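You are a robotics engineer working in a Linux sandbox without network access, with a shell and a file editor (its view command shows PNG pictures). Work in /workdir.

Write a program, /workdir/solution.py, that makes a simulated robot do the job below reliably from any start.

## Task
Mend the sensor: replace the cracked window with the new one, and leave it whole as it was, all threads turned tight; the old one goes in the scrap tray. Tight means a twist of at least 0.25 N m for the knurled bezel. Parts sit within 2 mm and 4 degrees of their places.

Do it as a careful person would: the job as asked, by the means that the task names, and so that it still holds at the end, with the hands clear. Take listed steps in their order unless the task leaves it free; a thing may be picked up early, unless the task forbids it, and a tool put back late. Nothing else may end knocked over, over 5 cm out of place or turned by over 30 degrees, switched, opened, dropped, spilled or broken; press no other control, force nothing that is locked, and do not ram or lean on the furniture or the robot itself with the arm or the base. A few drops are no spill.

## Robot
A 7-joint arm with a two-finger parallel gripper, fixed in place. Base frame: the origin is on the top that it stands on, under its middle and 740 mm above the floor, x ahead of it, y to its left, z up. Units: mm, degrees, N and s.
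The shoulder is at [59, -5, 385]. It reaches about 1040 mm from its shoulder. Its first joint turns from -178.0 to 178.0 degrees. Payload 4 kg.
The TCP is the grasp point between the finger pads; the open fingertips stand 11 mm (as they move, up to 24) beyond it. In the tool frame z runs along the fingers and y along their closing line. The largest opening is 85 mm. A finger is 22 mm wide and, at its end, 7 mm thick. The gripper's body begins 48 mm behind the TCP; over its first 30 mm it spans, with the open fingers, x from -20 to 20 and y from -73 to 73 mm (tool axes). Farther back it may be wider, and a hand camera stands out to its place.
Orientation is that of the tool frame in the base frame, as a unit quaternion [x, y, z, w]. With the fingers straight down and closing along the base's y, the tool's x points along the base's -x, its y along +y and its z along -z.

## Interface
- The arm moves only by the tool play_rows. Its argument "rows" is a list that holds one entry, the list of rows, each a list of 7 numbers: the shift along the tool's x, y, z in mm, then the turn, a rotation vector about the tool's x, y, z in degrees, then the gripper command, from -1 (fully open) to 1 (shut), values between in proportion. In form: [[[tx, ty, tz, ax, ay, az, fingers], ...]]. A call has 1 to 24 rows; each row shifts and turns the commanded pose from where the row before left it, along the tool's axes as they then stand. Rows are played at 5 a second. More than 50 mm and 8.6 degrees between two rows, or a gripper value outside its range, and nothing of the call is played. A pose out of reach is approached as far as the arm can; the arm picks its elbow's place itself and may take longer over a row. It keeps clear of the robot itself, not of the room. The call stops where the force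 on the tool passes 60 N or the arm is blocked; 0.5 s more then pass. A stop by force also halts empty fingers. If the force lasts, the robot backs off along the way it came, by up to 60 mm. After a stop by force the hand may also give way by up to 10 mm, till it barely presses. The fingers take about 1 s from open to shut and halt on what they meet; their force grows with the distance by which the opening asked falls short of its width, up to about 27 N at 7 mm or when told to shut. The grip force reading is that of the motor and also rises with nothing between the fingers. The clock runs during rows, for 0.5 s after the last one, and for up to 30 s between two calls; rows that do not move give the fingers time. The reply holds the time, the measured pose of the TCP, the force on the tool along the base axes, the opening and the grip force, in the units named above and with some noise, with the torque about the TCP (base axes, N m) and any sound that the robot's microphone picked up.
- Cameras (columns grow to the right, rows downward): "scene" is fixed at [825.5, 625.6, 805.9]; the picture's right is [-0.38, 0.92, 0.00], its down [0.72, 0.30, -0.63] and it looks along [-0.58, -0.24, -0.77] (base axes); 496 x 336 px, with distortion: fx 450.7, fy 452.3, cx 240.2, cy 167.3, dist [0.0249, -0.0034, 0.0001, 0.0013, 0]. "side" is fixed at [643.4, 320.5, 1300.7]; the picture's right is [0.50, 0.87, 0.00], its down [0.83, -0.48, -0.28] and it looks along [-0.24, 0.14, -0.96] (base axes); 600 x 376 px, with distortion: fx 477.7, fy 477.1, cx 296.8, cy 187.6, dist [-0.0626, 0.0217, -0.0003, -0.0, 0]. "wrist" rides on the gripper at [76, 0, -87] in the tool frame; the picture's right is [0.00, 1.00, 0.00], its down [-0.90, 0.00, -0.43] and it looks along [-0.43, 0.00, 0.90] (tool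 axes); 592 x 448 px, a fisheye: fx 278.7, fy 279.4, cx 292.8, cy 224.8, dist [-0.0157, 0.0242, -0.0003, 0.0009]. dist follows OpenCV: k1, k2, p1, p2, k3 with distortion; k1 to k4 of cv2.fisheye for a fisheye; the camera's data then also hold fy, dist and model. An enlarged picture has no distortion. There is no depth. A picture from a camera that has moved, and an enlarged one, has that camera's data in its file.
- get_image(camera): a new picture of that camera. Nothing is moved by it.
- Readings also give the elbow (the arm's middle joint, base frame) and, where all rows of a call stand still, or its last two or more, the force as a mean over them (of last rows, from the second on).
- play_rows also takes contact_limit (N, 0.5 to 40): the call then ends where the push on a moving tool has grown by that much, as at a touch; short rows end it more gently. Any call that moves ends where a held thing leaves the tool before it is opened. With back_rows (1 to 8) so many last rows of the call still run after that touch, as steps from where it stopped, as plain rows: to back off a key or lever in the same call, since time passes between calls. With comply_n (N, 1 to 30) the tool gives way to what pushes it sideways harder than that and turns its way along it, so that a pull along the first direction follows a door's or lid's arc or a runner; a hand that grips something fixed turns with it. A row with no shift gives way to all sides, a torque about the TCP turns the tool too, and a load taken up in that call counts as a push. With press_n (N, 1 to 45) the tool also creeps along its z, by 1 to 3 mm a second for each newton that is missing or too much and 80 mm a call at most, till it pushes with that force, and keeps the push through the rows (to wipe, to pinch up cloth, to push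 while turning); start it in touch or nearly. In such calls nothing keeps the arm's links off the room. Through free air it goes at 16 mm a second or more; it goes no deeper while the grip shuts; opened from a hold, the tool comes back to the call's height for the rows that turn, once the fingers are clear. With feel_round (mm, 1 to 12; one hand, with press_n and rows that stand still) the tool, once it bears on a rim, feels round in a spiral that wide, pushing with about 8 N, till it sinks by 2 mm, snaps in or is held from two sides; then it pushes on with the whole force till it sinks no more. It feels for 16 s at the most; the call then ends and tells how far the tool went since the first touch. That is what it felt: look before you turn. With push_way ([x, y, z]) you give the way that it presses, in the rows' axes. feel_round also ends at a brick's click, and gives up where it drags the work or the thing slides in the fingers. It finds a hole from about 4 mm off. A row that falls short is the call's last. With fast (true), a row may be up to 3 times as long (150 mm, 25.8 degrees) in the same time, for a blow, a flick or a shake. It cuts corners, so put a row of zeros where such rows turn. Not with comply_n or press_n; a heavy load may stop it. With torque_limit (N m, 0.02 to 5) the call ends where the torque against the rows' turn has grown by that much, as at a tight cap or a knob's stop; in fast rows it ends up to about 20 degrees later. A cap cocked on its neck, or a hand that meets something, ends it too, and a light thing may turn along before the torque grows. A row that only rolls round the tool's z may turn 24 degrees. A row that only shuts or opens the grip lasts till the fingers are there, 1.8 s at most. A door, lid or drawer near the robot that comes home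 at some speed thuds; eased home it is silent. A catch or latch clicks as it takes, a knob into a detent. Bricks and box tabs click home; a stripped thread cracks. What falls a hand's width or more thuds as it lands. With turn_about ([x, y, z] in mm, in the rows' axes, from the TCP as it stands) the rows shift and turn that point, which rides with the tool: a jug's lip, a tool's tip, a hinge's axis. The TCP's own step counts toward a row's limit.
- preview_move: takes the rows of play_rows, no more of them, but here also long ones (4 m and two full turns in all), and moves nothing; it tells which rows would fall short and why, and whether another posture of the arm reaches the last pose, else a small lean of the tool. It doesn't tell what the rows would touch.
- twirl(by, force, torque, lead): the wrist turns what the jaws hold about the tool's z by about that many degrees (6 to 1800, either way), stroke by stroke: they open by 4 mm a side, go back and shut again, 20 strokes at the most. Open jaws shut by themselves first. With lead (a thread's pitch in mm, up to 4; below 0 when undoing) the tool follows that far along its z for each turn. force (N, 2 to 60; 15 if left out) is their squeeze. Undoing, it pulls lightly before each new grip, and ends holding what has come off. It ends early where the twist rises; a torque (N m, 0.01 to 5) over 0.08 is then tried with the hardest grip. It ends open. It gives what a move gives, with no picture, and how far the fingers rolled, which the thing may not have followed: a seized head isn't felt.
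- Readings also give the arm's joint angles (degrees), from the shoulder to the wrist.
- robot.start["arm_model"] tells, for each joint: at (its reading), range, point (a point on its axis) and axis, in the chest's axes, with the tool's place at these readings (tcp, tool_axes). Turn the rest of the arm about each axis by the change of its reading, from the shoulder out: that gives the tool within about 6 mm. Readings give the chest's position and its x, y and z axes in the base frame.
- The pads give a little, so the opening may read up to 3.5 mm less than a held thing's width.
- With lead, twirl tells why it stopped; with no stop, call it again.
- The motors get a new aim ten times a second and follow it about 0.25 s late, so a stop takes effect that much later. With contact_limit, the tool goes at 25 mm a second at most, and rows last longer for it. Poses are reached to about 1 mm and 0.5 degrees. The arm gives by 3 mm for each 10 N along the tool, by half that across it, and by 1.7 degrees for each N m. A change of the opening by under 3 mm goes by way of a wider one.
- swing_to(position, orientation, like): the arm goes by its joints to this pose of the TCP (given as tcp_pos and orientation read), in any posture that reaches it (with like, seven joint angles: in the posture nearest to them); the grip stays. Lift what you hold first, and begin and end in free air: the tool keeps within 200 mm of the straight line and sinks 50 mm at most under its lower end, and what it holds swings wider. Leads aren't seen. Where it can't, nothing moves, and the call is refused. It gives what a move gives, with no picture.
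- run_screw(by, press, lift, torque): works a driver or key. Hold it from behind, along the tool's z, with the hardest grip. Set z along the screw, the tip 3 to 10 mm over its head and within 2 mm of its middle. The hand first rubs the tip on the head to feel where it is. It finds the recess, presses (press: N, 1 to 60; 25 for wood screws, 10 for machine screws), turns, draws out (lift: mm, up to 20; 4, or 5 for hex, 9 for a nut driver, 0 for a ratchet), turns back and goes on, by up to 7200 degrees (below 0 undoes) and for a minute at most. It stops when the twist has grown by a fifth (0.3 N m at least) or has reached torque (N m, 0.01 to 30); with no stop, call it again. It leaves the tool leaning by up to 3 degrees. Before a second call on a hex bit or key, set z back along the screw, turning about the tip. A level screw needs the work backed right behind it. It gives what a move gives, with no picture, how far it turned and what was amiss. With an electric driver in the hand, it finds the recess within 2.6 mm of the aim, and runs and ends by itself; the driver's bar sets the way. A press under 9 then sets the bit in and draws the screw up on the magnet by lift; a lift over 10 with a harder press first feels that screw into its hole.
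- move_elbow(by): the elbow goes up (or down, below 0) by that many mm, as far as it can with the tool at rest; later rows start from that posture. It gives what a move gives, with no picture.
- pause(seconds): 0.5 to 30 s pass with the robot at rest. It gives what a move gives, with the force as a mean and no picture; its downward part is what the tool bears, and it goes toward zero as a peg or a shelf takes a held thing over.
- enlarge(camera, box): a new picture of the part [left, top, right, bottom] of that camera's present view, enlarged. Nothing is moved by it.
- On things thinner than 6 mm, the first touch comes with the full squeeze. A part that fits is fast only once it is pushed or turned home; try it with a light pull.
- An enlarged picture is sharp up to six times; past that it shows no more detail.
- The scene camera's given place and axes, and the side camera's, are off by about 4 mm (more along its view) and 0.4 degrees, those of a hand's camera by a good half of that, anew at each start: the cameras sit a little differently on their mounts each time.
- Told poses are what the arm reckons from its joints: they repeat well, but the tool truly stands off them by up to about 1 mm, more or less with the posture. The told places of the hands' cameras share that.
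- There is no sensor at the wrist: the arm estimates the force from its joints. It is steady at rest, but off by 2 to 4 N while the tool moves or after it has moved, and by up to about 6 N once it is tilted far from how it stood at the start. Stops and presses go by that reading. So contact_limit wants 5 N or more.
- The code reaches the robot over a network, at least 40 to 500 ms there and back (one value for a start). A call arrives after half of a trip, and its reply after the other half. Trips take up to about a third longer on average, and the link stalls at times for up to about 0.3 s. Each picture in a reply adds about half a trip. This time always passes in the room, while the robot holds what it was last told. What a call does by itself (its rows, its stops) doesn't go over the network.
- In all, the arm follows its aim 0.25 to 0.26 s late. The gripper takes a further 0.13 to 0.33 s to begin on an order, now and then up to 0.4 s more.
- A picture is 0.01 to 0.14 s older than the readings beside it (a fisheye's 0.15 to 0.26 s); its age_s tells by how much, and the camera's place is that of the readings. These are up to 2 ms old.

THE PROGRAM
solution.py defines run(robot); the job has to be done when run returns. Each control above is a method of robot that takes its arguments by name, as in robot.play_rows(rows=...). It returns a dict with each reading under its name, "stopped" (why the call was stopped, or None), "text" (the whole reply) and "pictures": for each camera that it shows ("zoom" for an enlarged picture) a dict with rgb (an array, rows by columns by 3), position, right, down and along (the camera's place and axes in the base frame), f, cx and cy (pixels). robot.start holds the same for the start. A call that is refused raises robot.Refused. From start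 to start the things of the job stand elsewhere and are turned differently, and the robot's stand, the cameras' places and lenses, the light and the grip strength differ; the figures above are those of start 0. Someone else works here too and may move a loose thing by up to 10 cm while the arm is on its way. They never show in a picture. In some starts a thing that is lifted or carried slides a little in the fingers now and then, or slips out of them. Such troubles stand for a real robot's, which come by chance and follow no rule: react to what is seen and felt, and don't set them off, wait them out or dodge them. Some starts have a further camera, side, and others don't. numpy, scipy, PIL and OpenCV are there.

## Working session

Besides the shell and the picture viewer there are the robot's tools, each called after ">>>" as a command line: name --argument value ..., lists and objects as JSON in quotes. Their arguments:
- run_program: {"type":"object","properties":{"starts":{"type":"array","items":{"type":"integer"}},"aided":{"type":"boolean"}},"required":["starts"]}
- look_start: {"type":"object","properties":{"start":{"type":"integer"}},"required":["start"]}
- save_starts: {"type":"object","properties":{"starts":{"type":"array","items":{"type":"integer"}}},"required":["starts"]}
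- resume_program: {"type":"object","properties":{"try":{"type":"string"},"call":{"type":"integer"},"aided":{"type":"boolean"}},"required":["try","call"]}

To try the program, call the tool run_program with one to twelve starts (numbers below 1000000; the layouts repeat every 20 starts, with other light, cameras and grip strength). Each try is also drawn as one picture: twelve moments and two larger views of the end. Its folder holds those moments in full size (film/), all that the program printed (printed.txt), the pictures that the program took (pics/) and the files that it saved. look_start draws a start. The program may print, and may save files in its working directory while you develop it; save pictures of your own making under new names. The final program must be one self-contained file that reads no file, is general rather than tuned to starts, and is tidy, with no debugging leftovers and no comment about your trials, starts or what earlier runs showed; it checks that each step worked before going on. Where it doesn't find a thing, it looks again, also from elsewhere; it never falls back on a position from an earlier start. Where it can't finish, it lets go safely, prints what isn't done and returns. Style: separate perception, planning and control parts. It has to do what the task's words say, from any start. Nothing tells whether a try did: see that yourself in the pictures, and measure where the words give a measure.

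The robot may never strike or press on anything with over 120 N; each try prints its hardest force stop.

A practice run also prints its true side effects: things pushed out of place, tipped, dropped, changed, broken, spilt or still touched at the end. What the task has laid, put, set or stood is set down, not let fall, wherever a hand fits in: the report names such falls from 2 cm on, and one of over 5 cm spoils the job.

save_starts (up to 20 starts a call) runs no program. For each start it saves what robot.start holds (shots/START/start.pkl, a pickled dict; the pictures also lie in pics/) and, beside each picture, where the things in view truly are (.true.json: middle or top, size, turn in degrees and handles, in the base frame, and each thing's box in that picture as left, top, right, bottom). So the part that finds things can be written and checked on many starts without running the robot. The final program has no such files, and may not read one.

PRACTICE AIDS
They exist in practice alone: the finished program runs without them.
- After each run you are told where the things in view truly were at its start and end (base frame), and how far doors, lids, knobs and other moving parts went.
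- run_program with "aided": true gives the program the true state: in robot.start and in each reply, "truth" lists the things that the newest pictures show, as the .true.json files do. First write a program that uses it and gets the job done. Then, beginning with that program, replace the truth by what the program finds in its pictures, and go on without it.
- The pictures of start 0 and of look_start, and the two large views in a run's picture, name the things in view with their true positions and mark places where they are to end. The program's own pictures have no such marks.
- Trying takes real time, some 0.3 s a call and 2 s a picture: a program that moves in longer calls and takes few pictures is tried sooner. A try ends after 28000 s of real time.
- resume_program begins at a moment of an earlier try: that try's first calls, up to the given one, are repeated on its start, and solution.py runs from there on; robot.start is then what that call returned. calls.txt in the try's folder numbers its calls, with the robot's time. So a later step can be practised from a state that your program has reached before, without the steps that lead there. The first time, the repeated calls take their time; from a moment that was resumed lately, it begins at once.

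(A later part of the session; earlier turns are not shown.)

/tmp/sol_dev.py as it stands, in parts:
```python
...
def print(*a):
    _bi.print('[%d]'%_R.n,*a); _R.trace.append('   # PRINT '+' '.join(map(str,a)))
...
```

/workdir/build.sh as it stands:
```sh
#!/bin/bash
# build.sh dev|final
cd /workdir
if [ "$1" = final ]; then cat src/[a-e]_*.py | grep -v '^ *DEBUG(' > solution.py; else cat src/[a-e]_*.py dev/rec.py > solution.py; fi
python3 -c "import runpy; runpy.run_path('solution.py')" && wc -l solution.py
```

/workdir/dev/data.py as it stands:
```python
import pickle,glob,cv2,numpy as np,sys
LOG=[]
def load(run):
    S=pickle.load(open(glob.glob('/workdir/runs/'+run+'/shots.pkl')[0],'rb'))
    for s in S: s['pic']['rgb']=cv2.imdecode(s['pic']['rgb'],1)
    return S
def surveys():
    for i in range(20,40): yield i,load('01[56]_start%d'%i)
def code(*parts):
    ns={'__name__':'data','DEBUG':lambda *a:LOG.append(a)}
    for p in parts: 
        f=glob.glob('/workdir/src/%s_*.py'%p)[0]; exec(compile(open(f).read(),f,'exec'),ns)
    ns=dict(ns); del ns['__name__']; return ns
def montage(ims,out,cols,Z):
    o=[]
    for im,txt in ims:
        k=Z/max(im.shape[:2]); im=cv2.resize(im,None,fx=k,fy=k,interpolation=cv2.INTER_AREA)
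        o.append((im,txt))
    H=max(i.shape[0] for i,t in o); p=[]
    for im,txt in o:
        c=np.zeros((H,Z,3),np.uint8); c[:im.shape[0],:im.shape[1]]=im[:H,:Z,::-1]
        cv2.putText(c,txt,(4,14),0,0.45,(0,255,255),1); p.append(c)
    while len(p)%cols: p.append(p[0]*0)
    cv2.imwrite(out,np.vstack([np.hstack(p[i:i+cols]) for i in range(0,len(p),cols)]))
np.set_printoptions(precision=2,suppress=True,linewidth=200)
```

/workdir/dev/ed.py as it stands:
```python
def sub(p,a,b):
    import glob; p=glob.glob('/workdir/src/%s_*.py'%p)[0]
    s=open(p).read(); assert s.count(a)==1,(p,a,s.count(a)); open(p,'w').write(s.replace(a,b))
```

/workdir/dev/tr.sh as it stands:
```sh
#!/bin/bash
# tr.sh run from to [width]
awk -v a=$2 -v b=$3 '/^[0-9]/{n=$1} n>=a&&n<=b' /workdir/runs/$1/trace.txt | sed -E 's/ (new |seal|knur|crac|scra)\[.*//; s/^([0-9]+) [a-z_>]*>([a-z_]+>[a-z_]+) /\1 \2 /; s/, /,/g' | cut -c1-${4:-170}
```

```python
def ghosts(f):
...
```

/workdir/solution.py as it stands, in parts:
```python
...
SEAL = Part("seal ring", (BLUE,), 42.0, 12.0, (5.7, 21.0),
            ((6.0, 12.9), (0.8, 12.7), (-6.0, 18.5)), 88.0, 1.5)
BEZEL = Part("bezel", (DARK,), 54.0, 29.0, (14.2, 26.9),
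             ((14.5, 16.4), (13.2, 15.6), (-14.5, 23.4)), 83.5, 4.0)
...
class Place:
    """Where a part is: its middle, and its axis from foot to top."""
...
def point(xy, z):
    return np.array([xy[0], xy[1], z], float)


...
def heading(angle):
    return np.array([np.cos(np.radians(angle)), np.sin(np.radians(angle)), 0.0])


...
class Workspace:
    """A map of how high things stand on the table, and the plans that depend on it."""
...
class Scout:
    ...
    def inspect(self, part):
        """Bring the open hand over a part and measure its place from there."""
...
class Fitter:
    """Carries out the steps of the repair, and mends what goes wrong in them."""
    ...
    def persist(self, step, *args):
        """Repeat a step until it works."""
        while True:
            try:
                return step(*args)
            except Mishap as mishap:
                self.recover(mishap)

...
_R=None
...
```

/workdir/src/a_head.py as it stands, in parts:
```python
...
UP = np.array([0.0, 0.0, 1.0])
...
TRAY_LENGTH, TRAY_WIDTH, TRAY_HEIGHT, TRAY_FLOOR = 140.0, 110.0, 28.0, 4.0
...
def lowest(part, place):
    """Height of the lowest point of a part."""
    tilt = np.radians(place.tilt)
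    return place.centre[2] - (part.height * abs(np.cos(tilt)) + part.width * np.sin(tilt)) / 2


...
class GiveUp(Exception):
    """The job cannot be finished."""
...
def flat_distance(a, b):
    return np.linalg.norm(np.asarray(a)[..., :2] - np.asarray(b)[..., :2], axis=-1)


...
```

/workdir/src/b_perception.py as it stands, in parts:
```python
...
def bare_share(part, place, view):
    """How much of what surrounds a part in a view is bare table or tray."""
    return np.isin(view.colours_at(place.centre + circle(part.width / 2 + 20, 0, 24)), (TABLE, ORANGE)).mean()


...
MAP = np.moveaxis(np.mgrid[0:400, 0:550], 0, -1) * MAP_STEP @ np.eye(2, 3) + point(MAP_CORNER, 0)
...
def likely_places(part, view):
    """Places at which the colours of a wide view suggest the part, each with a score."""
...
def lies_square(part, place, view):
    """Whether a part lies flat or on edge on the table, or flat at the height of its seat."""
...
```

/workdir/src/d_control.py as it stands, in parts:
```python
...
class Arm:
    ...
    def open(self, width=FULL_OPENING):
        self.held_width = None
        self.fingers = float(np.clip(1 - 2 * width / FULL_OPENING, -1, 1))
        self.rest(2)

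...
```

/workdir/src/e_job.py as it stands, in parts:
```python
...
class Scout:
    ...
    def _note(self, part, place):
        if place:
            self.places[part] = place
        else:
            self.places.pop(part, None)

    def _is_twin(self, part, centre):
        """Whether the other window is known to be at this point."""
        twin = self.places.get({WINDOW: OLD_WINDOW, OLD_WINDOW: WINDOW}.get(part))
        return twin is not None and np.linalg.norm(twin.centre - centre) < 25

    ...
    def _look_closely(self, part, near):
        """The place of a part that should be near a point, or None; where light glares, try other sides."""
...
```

>>> run_program --starts '[320,322,323,327,329,332,334,339]' --aided true

```text
start 320: the program ran to its end; ended at 834 s after 168 calls; force stops 0; side effects: none; picture: runs/070_start320/film.png
truly, at the start (base frame, mm): new window middle [274.0, 655.0, 8.0], turned -69.0 degrees; seal ring middle [254.0, 453.0, 88.0], turned 45.0 degrees; knurled bezel middle [254.0, 453.0, 83.0], turned 45.0 degrees; cracked window middle [254.0, 453.0, 80.0], turned 45.0 degrees; scrap tray inside top [413.0, 495.0, 4.0], turned 37.0 degrees; service leaflet middle [84.0, 702.0, 133.0], turned 46.0 degrees; seal carton middle [-241.0, 410.0, 30.0], turned 41.0 degrees; window carton middle [-184.0, 226.0, 30.0], turned 52.0 degrees
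truly, at the end (base frame, mm): new window middle [274.0, 655.0, 8.0], turned -69.0 degrees; seal ring middle [254.0, 453.0, 88.0], turned 45.0 degrees; knurled bezel middle [254.0, 453.0, 83.0], turned 45.0 degrees; cracked window middle [254.0, 453.0, 80.0], turned 45.0 degrees; scrap tray inside top [413.0, 495.0, 4.0], turned 37.0 degrees; seal carton middle [-241.0, 410.0, 30.0], turned 41.0 degrees; service leaflet middle [84.0, 702.0, 133.0], turned 46.0 degrees; window carton middle [-184.0, 226.0, 30.0], turned 52.0 degrees
[168] The window is replaced, the bezel is tight and the old window lies in the tray.

start 322: the program ran to its end; ended at 963 s after 173 calls; force stops 0; side effects: none; picture: runs/070_start322/film.png
truly, at the start (base frame, mm): new window middle [353.0, 199.0, 8.0], turned 13.0 degrees; seal ring middle [500.0, 140.0, 88.0], turned 0.0 degrees; knurled bezel middle [500.0, 140.0, 83.0], turned 0.0 degrees; cracked window middle [500.0, 140.0, 80.0], turned 0.0 degrees; scrap tray inside top [743.0, 155.0, 4.0], turned 4.0 degrees
truly, at the end (base frame, mm): new window middle [353.0, 199.0, 8.0], turned 13.0 degrees; seal ring middle [500.0, 140.0, 88.0], turned 0.0 degrees; knurled bezel middle [500.0, 140.0, 83.0], turned 0.0 degrees; cracked window middle [500.0, 140.0, 80.0], turned 0.0 degrees; scrap tray inside top [743.0, 155.0, 4.0], turned 4.0 degrees; service leaflet middle [499.0, 378.0, 133.0], turned 12.0 degrees; seal carton middle [120.0, 460.0, 30.0], turned -4.0 degrees; window carton middle [30.0, 290.0, 30.0], turned 7.0 degrees
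[173] The window is replaced, the bezel is tight and the old window lies in the tray.

start 323: the program ran to its end; ended at 880 s after 172 calls; force stops 0; side effects: none; picture: runs/070_start323/film.png
truly, at the start (base frame, mm): new window middle [172.0, 760.0, 8.0], turned 39.0 degrees; seal ring middle [190.0, 550.0, 88.0], turned -90.0 degrees; knurled bezel middle [190.0, 550.0, 83.0], turned -90.0 degrees; cracked window middle [190.0, 550.0, 80.0], turned -90.0 degrees; scrap tray inside top [92.0, 347.0, 4.0], turned -125.0 degrees; service leaflet middle [406.0, 617.0, 133.0], turned -96.0 degrees; bezel carton middle [520.0, 180.0, 30.0], turned -87.0 degrees; wipe carton middle [350.0, 80.0, 30.0], turned -98.0 degrees; scrap tray middle [92.0, 347.0, 14.0], turned -125.0 degrees
truly, at the end (base frame, mm): new window middle [172.0, 760.0, 8.0], turned 39.0 degrees; seal ring middle [190.0, 550.0, 88.0], turned -90.0 degrees; knurled bezel middle [190.0, 550.0, 83.0], turned -90.0 degrees; cracked window middle [190.0, 550.0, 80.0], turned -90.0 degrees; scrap tray inside top [92.0, 347.0, 4.0], turned -125.0 degrees; scrap tray middle [92.0, 347.0, 14.0], turned -125.0 degrees
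[172] The window is replaced, the bezel is tight and the old window lies in the tray.

start 327: the program ran to its end; ended at 962 s after 173 calls; force stops 0; side effects: none; picture: runs/070_start327/film.png
truly, at the start (base frame, mm): new window middle [260.0, 246.0, 8.0], turned -12.0 degrees; seal ring middle [450.0, 190.0, 88.0], turned 0.0 degrees; knurled bezel middle [450.0, 190.0, 83.0], turned 0.0 degrees; cracked window middle [450.0, 190.0, 80.0], turned 0.0 degrees; scrap tray inside top [712.0, 175.0, 4.0], turned 19.0 degrees
truly, at the end (base frame, mm): new window middle [260.0, 246.0, 8.0], turned -12.0 degrees; seal ring middle [450.0, 190.0, 88.0], turned 0.0 degrees; knurled bezel middle [450.0, 190.0, 83.0], turned 0.0 degrees; cracked window middle [450.0, 190.0, 80.0], turned 0.0 degrees; scrap tray inside top [712.0, 175.0, 4.0], turned 19.0 degrees; service leaflet middle [408.0, 439.0, 133.0], turned -12.0 degrees; seal carton middle [70.0, 510.0, 30.0], turned -4.0 degrees; window carton middle [-20.0, 340.0, 30.0], turned 7.0 degrees
[173] The window is replaced, the bezel is tight and the old window lies in the tray.

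start 329: the program ran to its end; ended at 944 s after 177 calls; force stops 0; side effects: none; picture: runs/070_start329/film.png
truly, at the start (base frame, mm): new window middle [454.0, 196.0, 8.0], turned 72.0 degrees; seal ring middle [550.0, 90.0, 88.0], turned 0.0 degrees; knurled bezel middle [550.0, 90.0, 83.0], turned 0.0 degrees; cracked window middle [550.0, 90.0, 80.0], turned 0.0 degrees; scrap tray inside top [751.0, 87.0, 4.0], turned -24.0 degrees
truly, at the end (base frame, mm): new window middle [454.0, 196.0, 8.0], turned 72.0 degrees; seal ring middle [550.0, 90.0, 88.0], turned 0.0 degrees; knurled bezel middle [550.0, 90.0, 83.0], turned 0.0 degrees; cracked window middle [550.0, 90.0, 80.0], turned 0.0 degrees; scrap tray inside top [751.0, 87.0, 4.0], turned -24.0 degrees; service leaflet middle [524.0, 358.0, 133.0], turned 8.0 degrees; seal carton middle [170.0, 410.0, 30.0], turned -4.0 degrees; window carton middle [80.0, 240.0, 30.0], turned 7.0 degrees
[177] The window is replaced, the bezel is tight and the old window lies in the tray.

start 332: the program ran to its end; ended at 906 s after 172 calls; force stops 0; side effects: none; picture: runs/070_start332/film.png
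truly, at the start (base frame, mm): new window middle [578.0, 265.0, 8.0], turned 90.0 degrees; seal ring middle [550.0, 190.0, 88.0], turned 0.0 degrees; knurled bezel middle [550.0, 190.0, 83.0], turned 0.0 degrees; cracked window middle [550.0, 190.0, 80.0], turned 0.0 degrees; scrap tray inside top [719.0, 180.0, 4.0], turned -6.0 degrees; window carton middle [80.0, 340.0, 30.0], turned 7.0 degrees; seal carton middle [170.0, 510.0, 30.0], turned -4.0 degrees
truly, at the end (base frame, mm): new window middle [578.0, 265.0, 8.0], turned 90.0 degrees; seal ring middle [550.0, 190.0, 88.0], turned 0.0 degrees; knurled bezel middle [550.0, 190.0, 83.0], turned 0.0 degrees; cracked window middle [550.0, 190.0, 80.0], turned 0.0 degrees; scrap tray inside top [719.0, 180.0, 4.0], turned -6.0 degrees; seal carton middle [170.0, 510.0, 30.0], turned -4.0 degrees; window carton middle [80.0, 340.0, 30.0], turned 7.0 degrees; service leaflet middle [625.0, 432.0, 133.0], turned -2.0 degrees
[172] The window is replaced, the bezel is tight and the old window lies in the tray.

start 334: the program ran to its end; ended at 886 s after 173 calls; force stops 0; side effects: none; picture: runs/070_start334/film.png
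truly, at the start (base frame, mm): new window middle [270.0, 238.0, 8.0], turned 79.0 degrees; seal ring middle [450.0, 190.0, 88.0], turned 0.0 degrees; knurled bezel middle [450.0, 190.0, 83.0], turned 0.0 degrees; cracked window middle [450.0, 190.0, 80.0], turned 0.0 degrees; scrap tray inside top [713.0, 106.0, 4.0], turned -26.0 degrees; service leaflet middle [398.0, 462.0, 133.0], turned -14.0 degrees; scrap tray middle [713.0, 106.0, 14.0], turned -26.0 degrees
truly, at the end (base frame, mm): new window middle [270.0, 238.0, 8.0], turned 79.0 degrees; seal ring middle [450.0, 190.0, 88.0], turned 0.0 degrees; knurled bezel middle [450.0, 190.0, 83.0], turned 0.0 degrees; cracked window middle [450.0, 190.0, 80.0], turned 0.0 degrees; scrap tray inside top [713.0, 106.0, 4.0], turned -26.0 degrees; service leaflet middle [398.0, 462.0, 133.0], turned -14.0 degrees; seal carton middle [70.0, 510.0, 30.0], turned -4.0 degrees; window carton middle [-20.0, 340.0, 30.0], turned 7.0 degrees
[173] The window is replaced, the bezel is tight and the old window lies in the tray.

start 339: the program ran to its end; ended at 920 s after 175 calls; force stops 0; side effects: none; picture: runs/070_start339/film.png
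truly, at the start (base frame, mm): new window middle [435.0, 201.0, 8.0], turned -70.0 degrees; seal ring middle [500.0, 90.0, 88.0], turned 0.0 degrees; knurled bezel middle [500.0, 90.0, 83.0], turned 0.0 degrees; cracked window middle [500.0, 90.0, 80.0], turned 0.0 degrees; scrap tray inside top [680.0, 8.0, 4.0], turned -1.0 degrees; service leaflet middle [521.0, 398.0, 133.0], turned 17.0 degrees
truly, at the end (base frame, mm): new window middle [435.0, 201.0, 8.0], turned -70.0 degrees; seal ring middle [500.0, 90.0, 88.0], turned 0.0 degrees; knurled bezel middle [500.0, 90.0, 83.0], turned 0.0 degrees; cracked window middle [500.0, 90.0, 80.0], turned 0.0 degrees; scrap tray inside top [680.0, 8.0, 4.0], turned -1.0 degrees; service leaflet middle [521.0, 398.0, 133.0], turned 17.0 degrees; seal carton middle [120.0, 410.0, 30.0], turned -4.0 degrees
[175] The window is replaced, the bezel is tight and the old window lies in the tray.
```

```bash
cd /workdir; cat > dev/t17.py <<'E'
from data import *
R=[]
for f in sorted(glob.glob('/workdir/runs/070_*/ghosts.pkl')):
    for r in pickle.load(open(f,'rb')): r['run']=f.split('/')[-2][-3:]; R.append(r)
true=[r for r in R if r['err']<45]; false=[r for r in R if r['err']>=45]
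print(len(true),len(false))
print('true, off sensor: bare', np.sort([r['bare'] for r in true if r['ds']>80]).round(2)[:20])
for r in false: print(r['run'],r['shot'],r['part'][:5],r['cam'][:2],r['k'],r['c'].round().astype(int),int(r['tilt']),'low',int(r['low']),'bare %.2f'%r['bare'],'sq' if r['sq'] else '','ds',int(r['ds']),'REAL' if r['real'] else '')
E
cd dev; python3 t17.py | head -90
```

```text
120 28
true, off sensor: bare [0.54 0.62 0.71 0.71 0.71 0.79 0.83 0.83 0.88 0.88 0.92 0.92 1.   1.   1.   1.   1.   1.   1.   1.  ]
320 48 seal  si 0 [188 776 230] 30 low 214 bare 0.00  ds 329 
320 49 seal  si 1 [189 775 232] 30 low 216 bare 0.00  ds 328 
320 88 bezel wr 0 [-28 615  14] 0 low 0 bare 0.00 sq ds 326 REAL
320 99 bezel wr 1 [-37 603   9] 4 low -7 bare 0.00 sq ds 327 REAL
322 37 new w wr 2 [572 168 -19] 78 low -37 bare 0.54  ds 71 
322 49 seal  si 1 [630 374 243] 30 low 227 bare 0.00  ds 265 
322 57 seal  wr 0 [676 707  68] 5 low 60 bare 0.00  ds 592 
322 58 seal  wr 1 [676 707  68] 5 low 59 bare 0.00  ds 592 
322 59 seal  wr 2 [676 707  68] 5 low 60 bare 0.00  ds 592 
322 67 seal  wr 0 [634 621  74] 9 low 64 bare 0.00  ds 498 
322 99 bezel wr 0 [350 363   8] 7 low -9 bare 0.00  ds 272 
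323 20 seal  wr 0 [631 214   9] 21 low -4 bare 0.00  ds 550 
323 41 seal  sc 2 [439 451 149] 27 low 134 bare 0.00  ds 262 
323 77 seal  wr 0 [661 268  50] 13 low 39 bare 0.00  ds 544 
327 11 seal  wr 0 [687 669  75] 4 low 67 bare 0.00 sq ds 538 REAL
327 41 seal  sc 0 [525 402 202] 24 low 188 bare 0.00  ds 228 
327 48 new w sc 1 [  27  467 -105] 86 low -122 bare 0.83  ds 508 
329 14 seal  wr 0 [496  86  47] 88 low 25 bare 0.38  ds 47 REAL
329 44 seal  sc 1 [625 402 161] 24 low 147 bare 0.00  ds 325 
329 105 bezel wr 1 [382 347  23] 2 low 7 bare 0.00 sq ds 307 REAL
329 108 new w wr 1 [  88 -231   99] 89 low 82 bare 0.46  ds 555 REAL
332 12 seal  wr 0 [1041  798   27] 18 low 14 bare 0.00  ds 778 
332 42 seal  sc 2 [780 385 219] 168 low 209 bare 0.00  ds 298 
332 50 seal  si 0 [753 399 234] 26 low 219 bare 0.00  ds 288 
332 100 bezel wr 0 [477 454  10] 7 low -7 bare 0.00  ds 275 
334 43 seal  sc 2 [514 467 173] 17 low 160 bare 0.00  ds 283 
339 47 seal  si 0 [643 417 233] 30 low 216 bare 0.00  ds 358 
339 100 bezel wr 1 [390 389  11] 1 low -4 bare 0.00 sq ds 319 REAL
```

```bash
cd /workdir/dev; python3 - <<'E'
from data import *
ims=[]
for run,ks in (('329',(14,108,105)),('320',(88,))):
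    S=load('070_start'+run)
    ims+=[(S[k]['pic']['rgb'],'%s %d'%(run,k)) for k in ks]
montage(ims,'t.png',4,320)
E
```

```text
(no output)
```

View /workdir/dev/t.png

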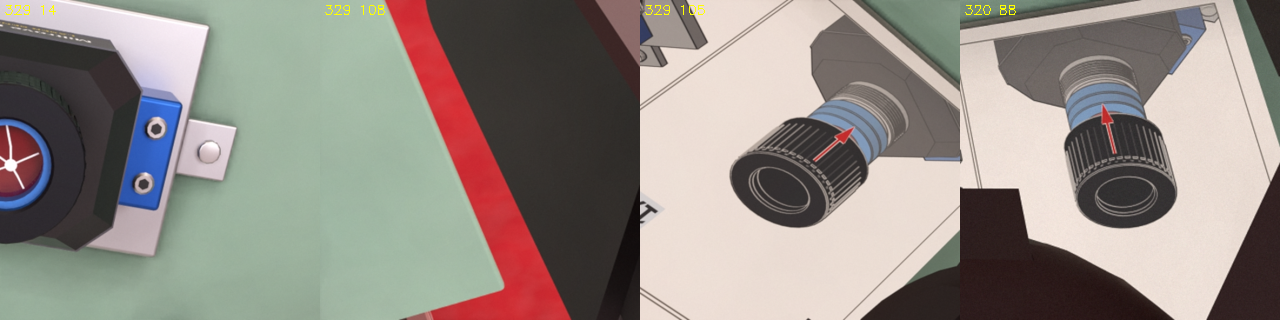

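```bash
cd /workdir/dev; python3 - <<'E'
from ed import sub
sub('b', '''    """Places at which the colours of a wide view suggest the part, each with a score."""''',
 '''    """Places at which the colours of a wide view suggest the part, the likeliest first."""''')
sub('b', '''    return list(zip(score[peaks], MAP[peaks] + height * UP))
''', '''    places = MAP[peaks][np.argsort(-score[peaks])] + height * UP
    return [place for rank, place in enumerate(places) if (flat_distance(places[:rank], place) > 20).all()]
''')
sub('e', '''        self.places = {}

    def travel''', '''        self.places = {}
        self.false_leads = []

    def travel''')
sub('e', '''        likely = [centre for _, centre in sorted(likely_places(part, view), key=lambda entry: -entry[0])
                  if not self._is_twin(part, centre)]
''', '''        likely = [centre for centre in likely_places(part, view) if not self._is_twin(part, centre)]
''')
sub('e', '''        at_sensor = flat_distance(place.centre, self.sensor) < 80
        if not (at_sensor or bare_share(part, place, view) or lies_square(part, place, view)):
            return False
        if lowest(part, place) < -25 or self._is_twin(part, place.centre):
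            return False
''', '''        if flat_distance(place.centre, self.sensor) > 80 and not lies_on_table(part, place, view):
            return False
        if lowest(part, place) < -25 or self._is_twin(part, place.centre) or self._is_ruled_out(place.centre):
            return False
''')
sub('e', '''    def _pick_out(self''', '''    def _is_ruled_out(self, centre):
        """Whether the part that is being sought has been looked for at this point twice in vain."""
        return sum(np.linalg.norm(lead - centre) < 25 for lead in self.false_leads) >= 2

    def _pick_out(self''')
sub('e', '''        if part not in self.places:
            raise GiveUp(f"the {part.name} was not found")
''', '''        if part not in self.places:
            trouble = Mishap if self.false_leads else GiveUp
            self.false_leads.clear()
            raise trouble(f"the {part.name} was not found")
''')
sub('e', '''            near = self.places.pop(part)
            place = self._look_closely(part, near)
            self._note(part, place)
            if place and np.linalg.norm(place.centre - near.centre) < 12:
                return place
''', '''            near, place = self.places.pop(part), None
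            try:
                place = self._look_closely(part, near)
            finally:
                self.false_leads = [] if place else [*self.false_leads, near.centre]
            self._note(part, place)
            if place and np.linalg.norm(place.centre - near.centre) < 12:
                return place
''')
sub('b', '''    return abs((place.tilt + 45) % 90 - 45) < 5 and abs(lowest(part, place)) < slack
''', '''    return abs((place.tilt + 45) % 90 - 45) < 5 and abs(lowest(part, place)) < slack


def lies_on_table(part, place, view):
    """Whether a part lies low amid bare table; from close by, where glare may hide that, less will do."""
    bare = bare_share(part, place, view)
    if np.linalg.norm(place.centre - view.position) < 220:
        return bare > 0 or lies_square(part, place, view)
    return bare > 0.2 and lowest(part, place) < TRAY_HEIGHT + 25
''')
E
cd ..; ./build.sh dev; grep -n "" runs/069_start1074/calls.txt | sed -n 192,210p
```

```text
1597 solution.py
192:192 374.2 s move_elbow
193:193 375.4 s play_rows
194:194 376.8 s play_rows
195:195 377.2 s get_image
196:196 377.8 s enlarge
197:197 384.1 s play_rows
198:198 384.4 s get_image
199:199 387.2 s play_rows
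200:200 387.6 s get_image
201:201 388.2 s get_image
202:202 388.8 s get_image
203:203 392.1 s move_elbow
204:204 393.7 s preview_move
205:205 399.4 s play_rows
206:206 405.1 s play_rows
207:207 405.4 s enlarge
208:208 415.1 s play_rows
209:209 420.7 s play_rows
210:210 421.9 s play_rows
```

```bash
cd /workdir; cat > dev/x_forget.py <<'E'

def forget(f):
    s=f.scout; yaw=_R.yaw0
    for side in (0,180):
        for turn in (0,):
            g=Place(point(s.sensor+50*heading(yaw+side),47),heading(yaw+side+turn))
            try: p=s._look_closely(SEAL,g); print('bracket',side,p and (p.centre.round(),round(p.tilt)))
            except Mishap as m: print('bracket',side,m)
    for part in (SEAL,BEZEL):
        s.places.pop(part); n=_R.n
        p=s.inspect(part); print('found',part.name,p.centre.round(),'calls',_R.n-n)
def note(f): _R.yaw0=_R.truth['knurled bezel']['yaw']
_steps=Fitter.steps
Fitter.steps=lambda f:_steps(f)[:3]+[('n',note,f)]+_steps(f)[3:5]+[('forget',forget,f)]
E
./build.sh dev; cat dev/x_forget.py >> solution.py
```

```text
1597 solution.py
```

>>> run_program --starts '[1074,327,329,320,339,323]' --aided true

```text
start 1074: the program ran to its end; ended at 304 s after 146 calls; force stops 0; side effects: none; picture: runs/071_start1074/film.png
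truly, at the start (base frame, mm): new window middle [270.0, 238.0, 8.0], turned 79.0 degrees; seal ring middle [450.0, 190.0, 88.0], turned 0.0 degrees; knurled bezel middle [450.0, 190.0, 83.0], turned 0.0 degrees; cracked window middle [450.0, 190.0, 80.0], turned 0.0 degrees; scrap tray inside top [713.0, 106.0, 4.0], turned -26.0 degrees; scrap tray middle [713.0, 106.0, 14.0], turned -26.0 degrees
truly, at the end (base frame, mm): new window middle [270.0, 238.0, 8.0], turned 79.0 degrees; seal ring middle [405.0, -44.0, 6.0], turned -93.0 degrees; knurled bezel middle [406.0, 52.0, 15.0], turned 179.0 degrees; cracked window middle [451.0, 190.0, 80.0], turned 0.0 degrees; scrap tray inside top [713.0, 106.0, 4.0], turned -26.0 degrees; scrap tray middle [713.0, 106.0, 14.0], turned -26.0 degrees; service leaflet middle [398.0, 462.0, 133.0], turned -14.0 degrees
[110] bracket 0 None
[113] bracket 180 None
[129] found seal ring [406. -43.   7.] calls 16
[146] found bezel [406.  52.  15.] calls 17
[146] The window is replaced, the bezel is tight and the old window lies in the tray.

start 327: the program ran to its end; ended at 329 s after 152 calls; force stops 0; side effects: none; picture: runs/071_start327/film.png
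truly, at the start (base frame, mm): new window middle [260.0, 246.0, 8.0], turned -12.0 degrees; seal ring middle [450.0, 190.0, 88.0], turned 0.0 degrees; knurled bezel middle [450.0, 190.0, 83.0], turned 0.0 degrees; cracked window middle [450.0, 190.0, 80.0], turned 0.0 degrees; scrap tray inside top [712.0, 175.0, 4.0], turned 19.0 degrees
truly, at the end (base frame, mm): new window middle [260.0, 246.0, 8.0], turned -12.0 degrees; seal ring middle [507.0, 59.0, 6.0], turned 12.0 degrees; knurled bezel middle [404.0, 52.0, 15.0], turned 179.0 degrees; cracked window middle [450.0, 189.0, 80.0], turned 0.0 degrees; scrap tray inside top [712.0, 175.0, 4.0], turned 19.0 degrees; scrap tray middle [712.0, 175.0, 14.0], turned 19.0 degrees; service leaflet middle [408.0, 439.0, 133.0], turned -12.0 degrees
[115] bracket 0 None
[118] bracket 180 None
[135] found seal ring [508.  58.   6.] calls 17
[152] found bezel [403.  51.  14.] calls 17
[152] The window is replaced, the bezel is tight and the old window lies in the tray.

start 329: the program ran to its end; ended at 313 s after 152 calls; force stops 0; side effects: none; picture: runs/071_start329/film.png
truly, at the start (base frame, mm): new window middle [454.0, 196.0, 8.0], turned 72.0 degrees; seal ring middle [550.0, 90.0, 88.0], turned 0.0 degrees; knurled bezel middle [550.0, 90.0, 83.0], turned 0.0 degrees; cracked window middle [550.0, 90.0, 80.0], turned 0.0 degrees; scrap tray inside top [751.0, 87.0, 4.0], turned -24.0 degrees
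truly, at the end (base frame, mm): new window middle [454.0, 196.0, 8.0], turned 72.0 degrees; seal ring middle [540.0, -52.0, 6.0], turned -17.0 degrees; knurled bezel middle [413.0, 4.0, 15.0], turned -173.0 degrees; cracked window middle [550.0, 90.0, 80.0], turned 0.0 degrees; scrap tray inside top [751.0, 87.0, 4.0], turned -24.0 degrees; scrap tray middle [751.0, 87.0, 14.0], turned -24.0 degrees; service leaflet middle [524.0, 358.0, 133.0], turned 8.0 degrees; window carton middle [80.0, 240.0, 30.0], turned 7.0 degrees
[114] bracket 0 None
[117] bracket 180 None
[134] found seal ring [540. -52.   6.] calls 17
[152] found bezel [413.   4.  14.] calls 18
[152] The window is replaced, the bezel is tight and the old window lies in the tray.

start 320: the program ran to its end; ended at 294 s after 168 calls; force stops 0; side effects: none; picture: runs/071_start320/film.png
truly, at the start (base frame, mm): new window middle [274.0, 655.0, 8.0], turned -69.0 degrees; seal ring middle [254.0, 453.0, 88.0], turned 45.0 degrees; knurled bezel middle [254.0, 453.0, 83.0], turned 45.0 degrees; cracked window middle [254.0, 453.0, 80.0], turned 45.0 degrees; scrap tray inside top [413.0, 495.0, 4.0], turned 37.0 degrees; service leaflet middle [84.0, 702.0, 133.0], turned 46.0 degrees; seal carton middle [-241.0, 410.0, 30.0], turned 41.0 degrees; window carton middle [-184.0, 226.0, 30.0], turned 52.0 degrees
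truly, at the end (base frame, mm): new window middle [274.0, 655.0, 8.0], turned -69.0 degrees; seal ring middle [340.0, 349.0, 6.0], turned 29.0 degrees; knurled bezel middle [145.0, 306.0, 15.0], turned -120.0 degrees; cracked window middle [254.0, 452.0, 80.0], turned 45.0 degrees; scrap tray inside top [413.0, 495.0, 4.0], turned 37.0 degrees; scrap tray middle [413.0, 495.0, 14.0], turned 37.0 degrees; window carton middle [-184.0, 226.0, 30.0], turned 52.0 degrees; service leaflet middle [84.0, 702.0, 133.0], turned 46.0 degrees; seal carton middle [-241.0, 410.0, 30.0], turned 41.0 degrees
[112] bracket 0 None
[115] bracket 180 None
[132] found seal ring [340. 348.   6.] calls 17
[168] found bezel [145. 305.  14.] calls 36
[168] The window is replaced, the bezel is tight and the old window lies in the tray.

start 339: the program ran to its end; ended at 287 s after 150 calls; force stops 0; side effects: none; picture: runs/071_start339/film.png
truly, at the start (base frame, mm): new window middle [435.0, 201.0, 8.0], turned -70.0 degrees; seal ring middle [500.0, 90.0, 88.0], turned 0.0 degrees; knurled bezel middle [500.0, 90.0, 83.0], turned 0.0 degrees; cracked window middle [500.0, 90.0, 80.0], turned 0.0 degrees; scrap tray inside top [680.0, 8.0, 4.0], turned -1.0 degrees; service leaflet middle [521.0, 398.0, 133.0], turned 17.0 degrees
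truly, at the end (base frame, mm): new window middle [435.0, 201.0, 8.0], turned -70.0 degrees; seal ring middle [511.0, -53.0, 6.0], turned -19.0 degrees; knurled bezel middle [404.0, -35.0, 15.0], turned 178.0 degrees; cracked window middle [499.0, 90.0, 80.0], turned 0.0 degrees; scrap tray inside top [680.0, 8.0, 4.0], turned -1.0 degrees; scrap tray middle [680.0, 8.0, 14.0], turned -1.0 degrees; service leaflet middle [521.0, 398.0, 133.0], turned 17.0 degrees
[112] bracket 0 None
[115] bracket 180 None
[132] found seal ring [510. -53.   6.] calls 17
[150] found bezel [403. -35.  15.] calls 18
[150] The window is replaced, the bezel is tight and the old window lies in the tray.

start 323: the program ran to its end; ended at 286 s after 153 calls; force stops 0; side effects: none; picture: runs/071_start323/film.png
truly, at the start (base frame, mm): new window middle [172.0, 760.0, 8.0], turned 39.0 degrees; seal ring middle [190.0, 550.0, 88.0], turned -90.0 degrees; knurled bezel middle [190.0, 550.0, 83.0], turned -90.0 degrees; cracked window middle [190.0, 550.0, 80.0], turned -90.0 degrees; scrap tray inside top [92.0, 347.0, 4.0], turned -125.0 degrees; service leaflet middle [406.0, 617.0, 133.0], turned -96.0 degrees; bezel carton middle [520.0, 180.0, 30.0], turned -87.0 degrees; wipe carton middle [350.0, 80.0, 30.0], turned -98.0 degrees; scrap tray middle [92.0, 347.0, 14.0], turned -125.0 degrees
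truly, at the end (base frame, mm): new window middle [172.0, 760.0, 8.0], turned 39.0 degrees; seal ring middle [59.0, 532.0, 6.0], turned -77.0 degrees; knurled bezel middle [236.0, 309.0, 15.0], turned 90.0 degrees; cracked window middle [190.0, 551.0, 80.0], turned -90.0 degrees; scrap tray inside top [92.0, 347.0, 4.0], turned -125.0 degrees; scrap tray middle [92.0, 347.0, 14.0], turned -125.0 degrees; wipe carton middle [350.0, 80.0, 30.0], turned -98.0 degrees; bezel carton middle [520.0, 180.0, 30.0], turned -87.0 degrees; service leaflet middle [406.0, 617.0, 133.0], turned -96.0 degrees
[116] bracket 0 None
[119] bracket 180 None
[136] found seal ring [ 61. 533.   6.] calls 17
[153] found bezel [237. 309.  15.] calls 17
[153] The window is replaced, the bezel is tight and the old window lies in the tray.
```

```bash
cd /workdir; dev/tr.sh 071_start320 133 168 120 | grep -v "t[0-9]*\.[0-9] " | head -40; cat > dev/x_loose.py <<'E'

def lies_on_table(part, place, view): return bare_share(part, place, view) > 0 or lies_square(part, place, view)
E
./build.sh dev; cat dev/x_loose.py >> solution.py
```

```text
138 survey>wide PIC 31 wrist
139 sight>close PIC 32 wrist
   # fit bezel [242.39 290.42  13.28] [-0.04 -0.01  1.  ] 0.74 0.97
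141 survey>wide PIC 33 wrist
143 survey>wide PIC 34 wrist
144 survey>wide PIC 35 scene
145 survey>wide PIC 36 side
150 sight>close PIC 37 wrist
   # fit bezel [187.82 291.49  26.94] [ 0.19 -0.98 -0.04] 0.11 0.19
   # fit bezel [195.71 294.48  45.29] [-0.45  0.84  0.31] 0.19 0.17
156 survey>wide PIC 38 wrist
157 sight>close PIC 39 wrist
   # fit bezel [144.59 303.71  13.  ] [-0.02 -0.02  1.  ] 0.74 1.0
159 survey>wide PIC 40 wrist
161 survey>wide PIC 41 wrist
162 survey>wide PIC 42 scene
163 survey>wide PIC 43 side
168 sight>close PIC 44 wrist
   # fit bezel [144.84 305.44  13.99] [-0.01 -0.03  1.  ] 0.77 0.97
   # PRINT found bezel [145. 305.  14.] calls 36
   # DONE forget |
   # PRINT The window is replaced,the bezel is tight and the old window lies in the tray.
1597 solution.py
```

>>> run_program --starts '[1074]' --aided true

```text
start 1074: the program ran to its end; ended at 568 s after 297 calls; force stops 0; side effects: none; picture: runs/072_start1074/film.png
truly, at the start (base frame, mm): new window middle [270.0, 238.0, 8.0], turned 79.0 degrees; seal ring middle [450.0, 190.0, 88.0], turned 0.0 degrees; knurled bezel middle [450.0, 190.0, 83.0], turned 0.0 degrees; cracked window middle [450.0, 190.0, 80.0], turned 0.0 degrees; scrap tray inside top [713.0, 106.0, 4.0], turned -26.0 degrees; scrap tray middle [713.0, 106.0, 14.0], turned -26.0 degrees
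truly, at the end (base frame, mm): new window middle [450.0, 190.0, 80.0], turned 117.0 degrees; seal ring middle [451.0, 190.0, 88.0], turned 39.0 degrees; knurled bezel middle [450.0, 190.0, 83.0], turned 173.0 degrees; cracked window middle [717.0, 109.0, 12.0], turned 43.0 degrees; scrap tray inside top [714.0, 106.0, 4.0], turned -26.0 degrees; scrap tray middle [714.0, 106.0, 14.0], turned -26.0 degrees; wipe carton middle [920.0, 350.0, 30.0], turned -8.0 degrees
[290] The bezel bears a twist of 0.43 N m.
[297] The window is replaced, the bezel is tight and the old window lies in the tray.
```

```bash
cd /workdir; cat > dev/x_loose.py <<'E'

_tight=lies_on_table
def _loose(part, place, view): return bare_share(part, place, view) > 0 or lies_square(part, place, view)
_fs=Workspace.free_spot
Workspace.free_spot=lambda w,part,leans: np.array([494.,-63,0]) if part is SEAL else _fs(w,part,leans)
def forget(f):
    global lies_on_table
    for lies_on_table in (_loose,_tight):
        f.scout.places.pop(SEAL,None); n=_R.n
        p=f.persist(f.scout.inspect,SEAL); print('found with',lies_on_table.__name__,p.centre.round(),'calls',_R.n-n)
_steps=Fitter.steps
Fitter.steps=lambda f:_steps(f)[:5]+[('forget',forget,f)]
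E
./build.sh dev; cat dev/x_loose.py >> solution.py
```

```text
1597 solution.py
```

>>> run_program --starts '[1074]' --aided true

```text
start 1074: the program ran to its end; ended at 396 s after 180 calls; force stops 0; side effects: none; picture: runs/073_start1074/film.png
truly, at the start (base frame, mm): new window middle [270.0, 238.0, 8.0], turned 79.0 degrees; seal ring middle [450.0, 190.0, 88.0], turned 0.0 degrees; knurled bezel middle [450.0, 190.0, 83.0], turned 0.0 degrees; cracked window middle [450.0, 190.0, 80.0], turned 0.0 degrees; scrap tray inside top [713.0, 106.0, 4.0], turned -26.0 degrees; scrap tray middle [713.0, 106.0, 14.0], turned -26.0 degrees
truly, at the end (base frame, mm): new window middle [270.0, 238.0, 8.0], turned 79.0 degrees; seal ring middle [495.0, -63.0, 6.0], turned 27.0 degrees; knurled bezel middle [405.0, 52.0, 15.0], turned -179.0 degrees; cracked window middle [450.0, 190.0, 80.0], turned 0.0 degrees; scrap tray inside top [713.0, 106.0, 4.0], turned -26.0 degrees; scrap tray middle [713.0, 106.0, 14.0], turned -26.0 degrees
[162] found with _loose [495. -63.   6.] calls 53
[180] found with lies_on_table [496. -63.   6.] calls 18
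[180] The window is replaced, the bezel is tight and the old window lies in the tray.
```

```bash
cd /workdir; dev/tr.sh 073_start1074 108 400 120 | grep "#" | head -40
```

```text
   # fit seal ring [495.54 -62.67   6.15] [0. 0. 1.] 0.96 1.0
   # DONE take off the seal ring |
   # fit seal ring [694.91 772.76  30.64] [ 0.05 -0.14 -0.99] 0.44 0.75
   # fit seal ring [665.16 687.65  86.73] [-0.04 -0.03  1.  ] 0.67 0.89
   # fit seal ring [701.9  737.23   1.68] [0.06 1.   0.02] 0.37 0.0
   # fit seal ring [662.49 719.28  70.04] [ 0.07 -0.9  -0.44] 0.28 0.0
   # fit seal ring [683.73 745.75  48.8 ] [ 0.01 -0.02 -1.  ] 0.39 0.78
   # fit seal ring [665.27 687.29  86.31] [-0.04 -0.03  1.  ] 0.6 0.89
   # fit seal ring [689.03 724.61  61.52] [0.06 1.   0.07] 0.32 0.0
   # fit seal ring [657.51 728.17  36.44] [ 0.09 -0.89 -0.44] 0.28 0.0
   # fit seal ring [695.3  780.7   25.91] [-0.01 -0.13 -0.99] 0.48 0.72
   # fit seal ring [665.48 688.34  86.31] [-0.04 -0.03  1.  ] 0.6 0.89
   # fit seal ring [494.19 -61.71   5.69] [ 0. -0.  1.] 0.78 1.0
   # fit seal ring [495.41 -62.52   6.43] [ 0.01 -0.01  1.  ] 0.91 1.0
   # PRINT found with _loose [495. -63.   6.] calls 53
   # fit seal ring [686.65 755.29  42.31] [-0.01  0.05  1.  ] 0.41 0.72
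   # fit seal ring [664.82 687.15  86.41] [-0.03 -0.03  1.  ] 0.66 0.92
   # fit seal ring [494.23 -62.03   5.54] [ 0. -0.  1.] 0.83 1.0
   # fit seal ring [495.55 -62.67   6.47] [ 0.01 -0.01  1.  ] 0.92 1.0
   # PRINT found with lies_on_table [496. -63.   6.] calls 18
   # DONE forget |
   # PRINT The window is replaced,the bezel is tight and the old window lies in the tray.
```

```bash
cd /workdir; ./build.sh final; awk 'length>110' solution.py; cp solution.py dev/final_v5.py; grep -c DEBUG solution.py; python3 -m pyflakes solution.py 2>&1 | head
```

```text
1550 solution.py
0
python3.13: No module named pyflakes
```

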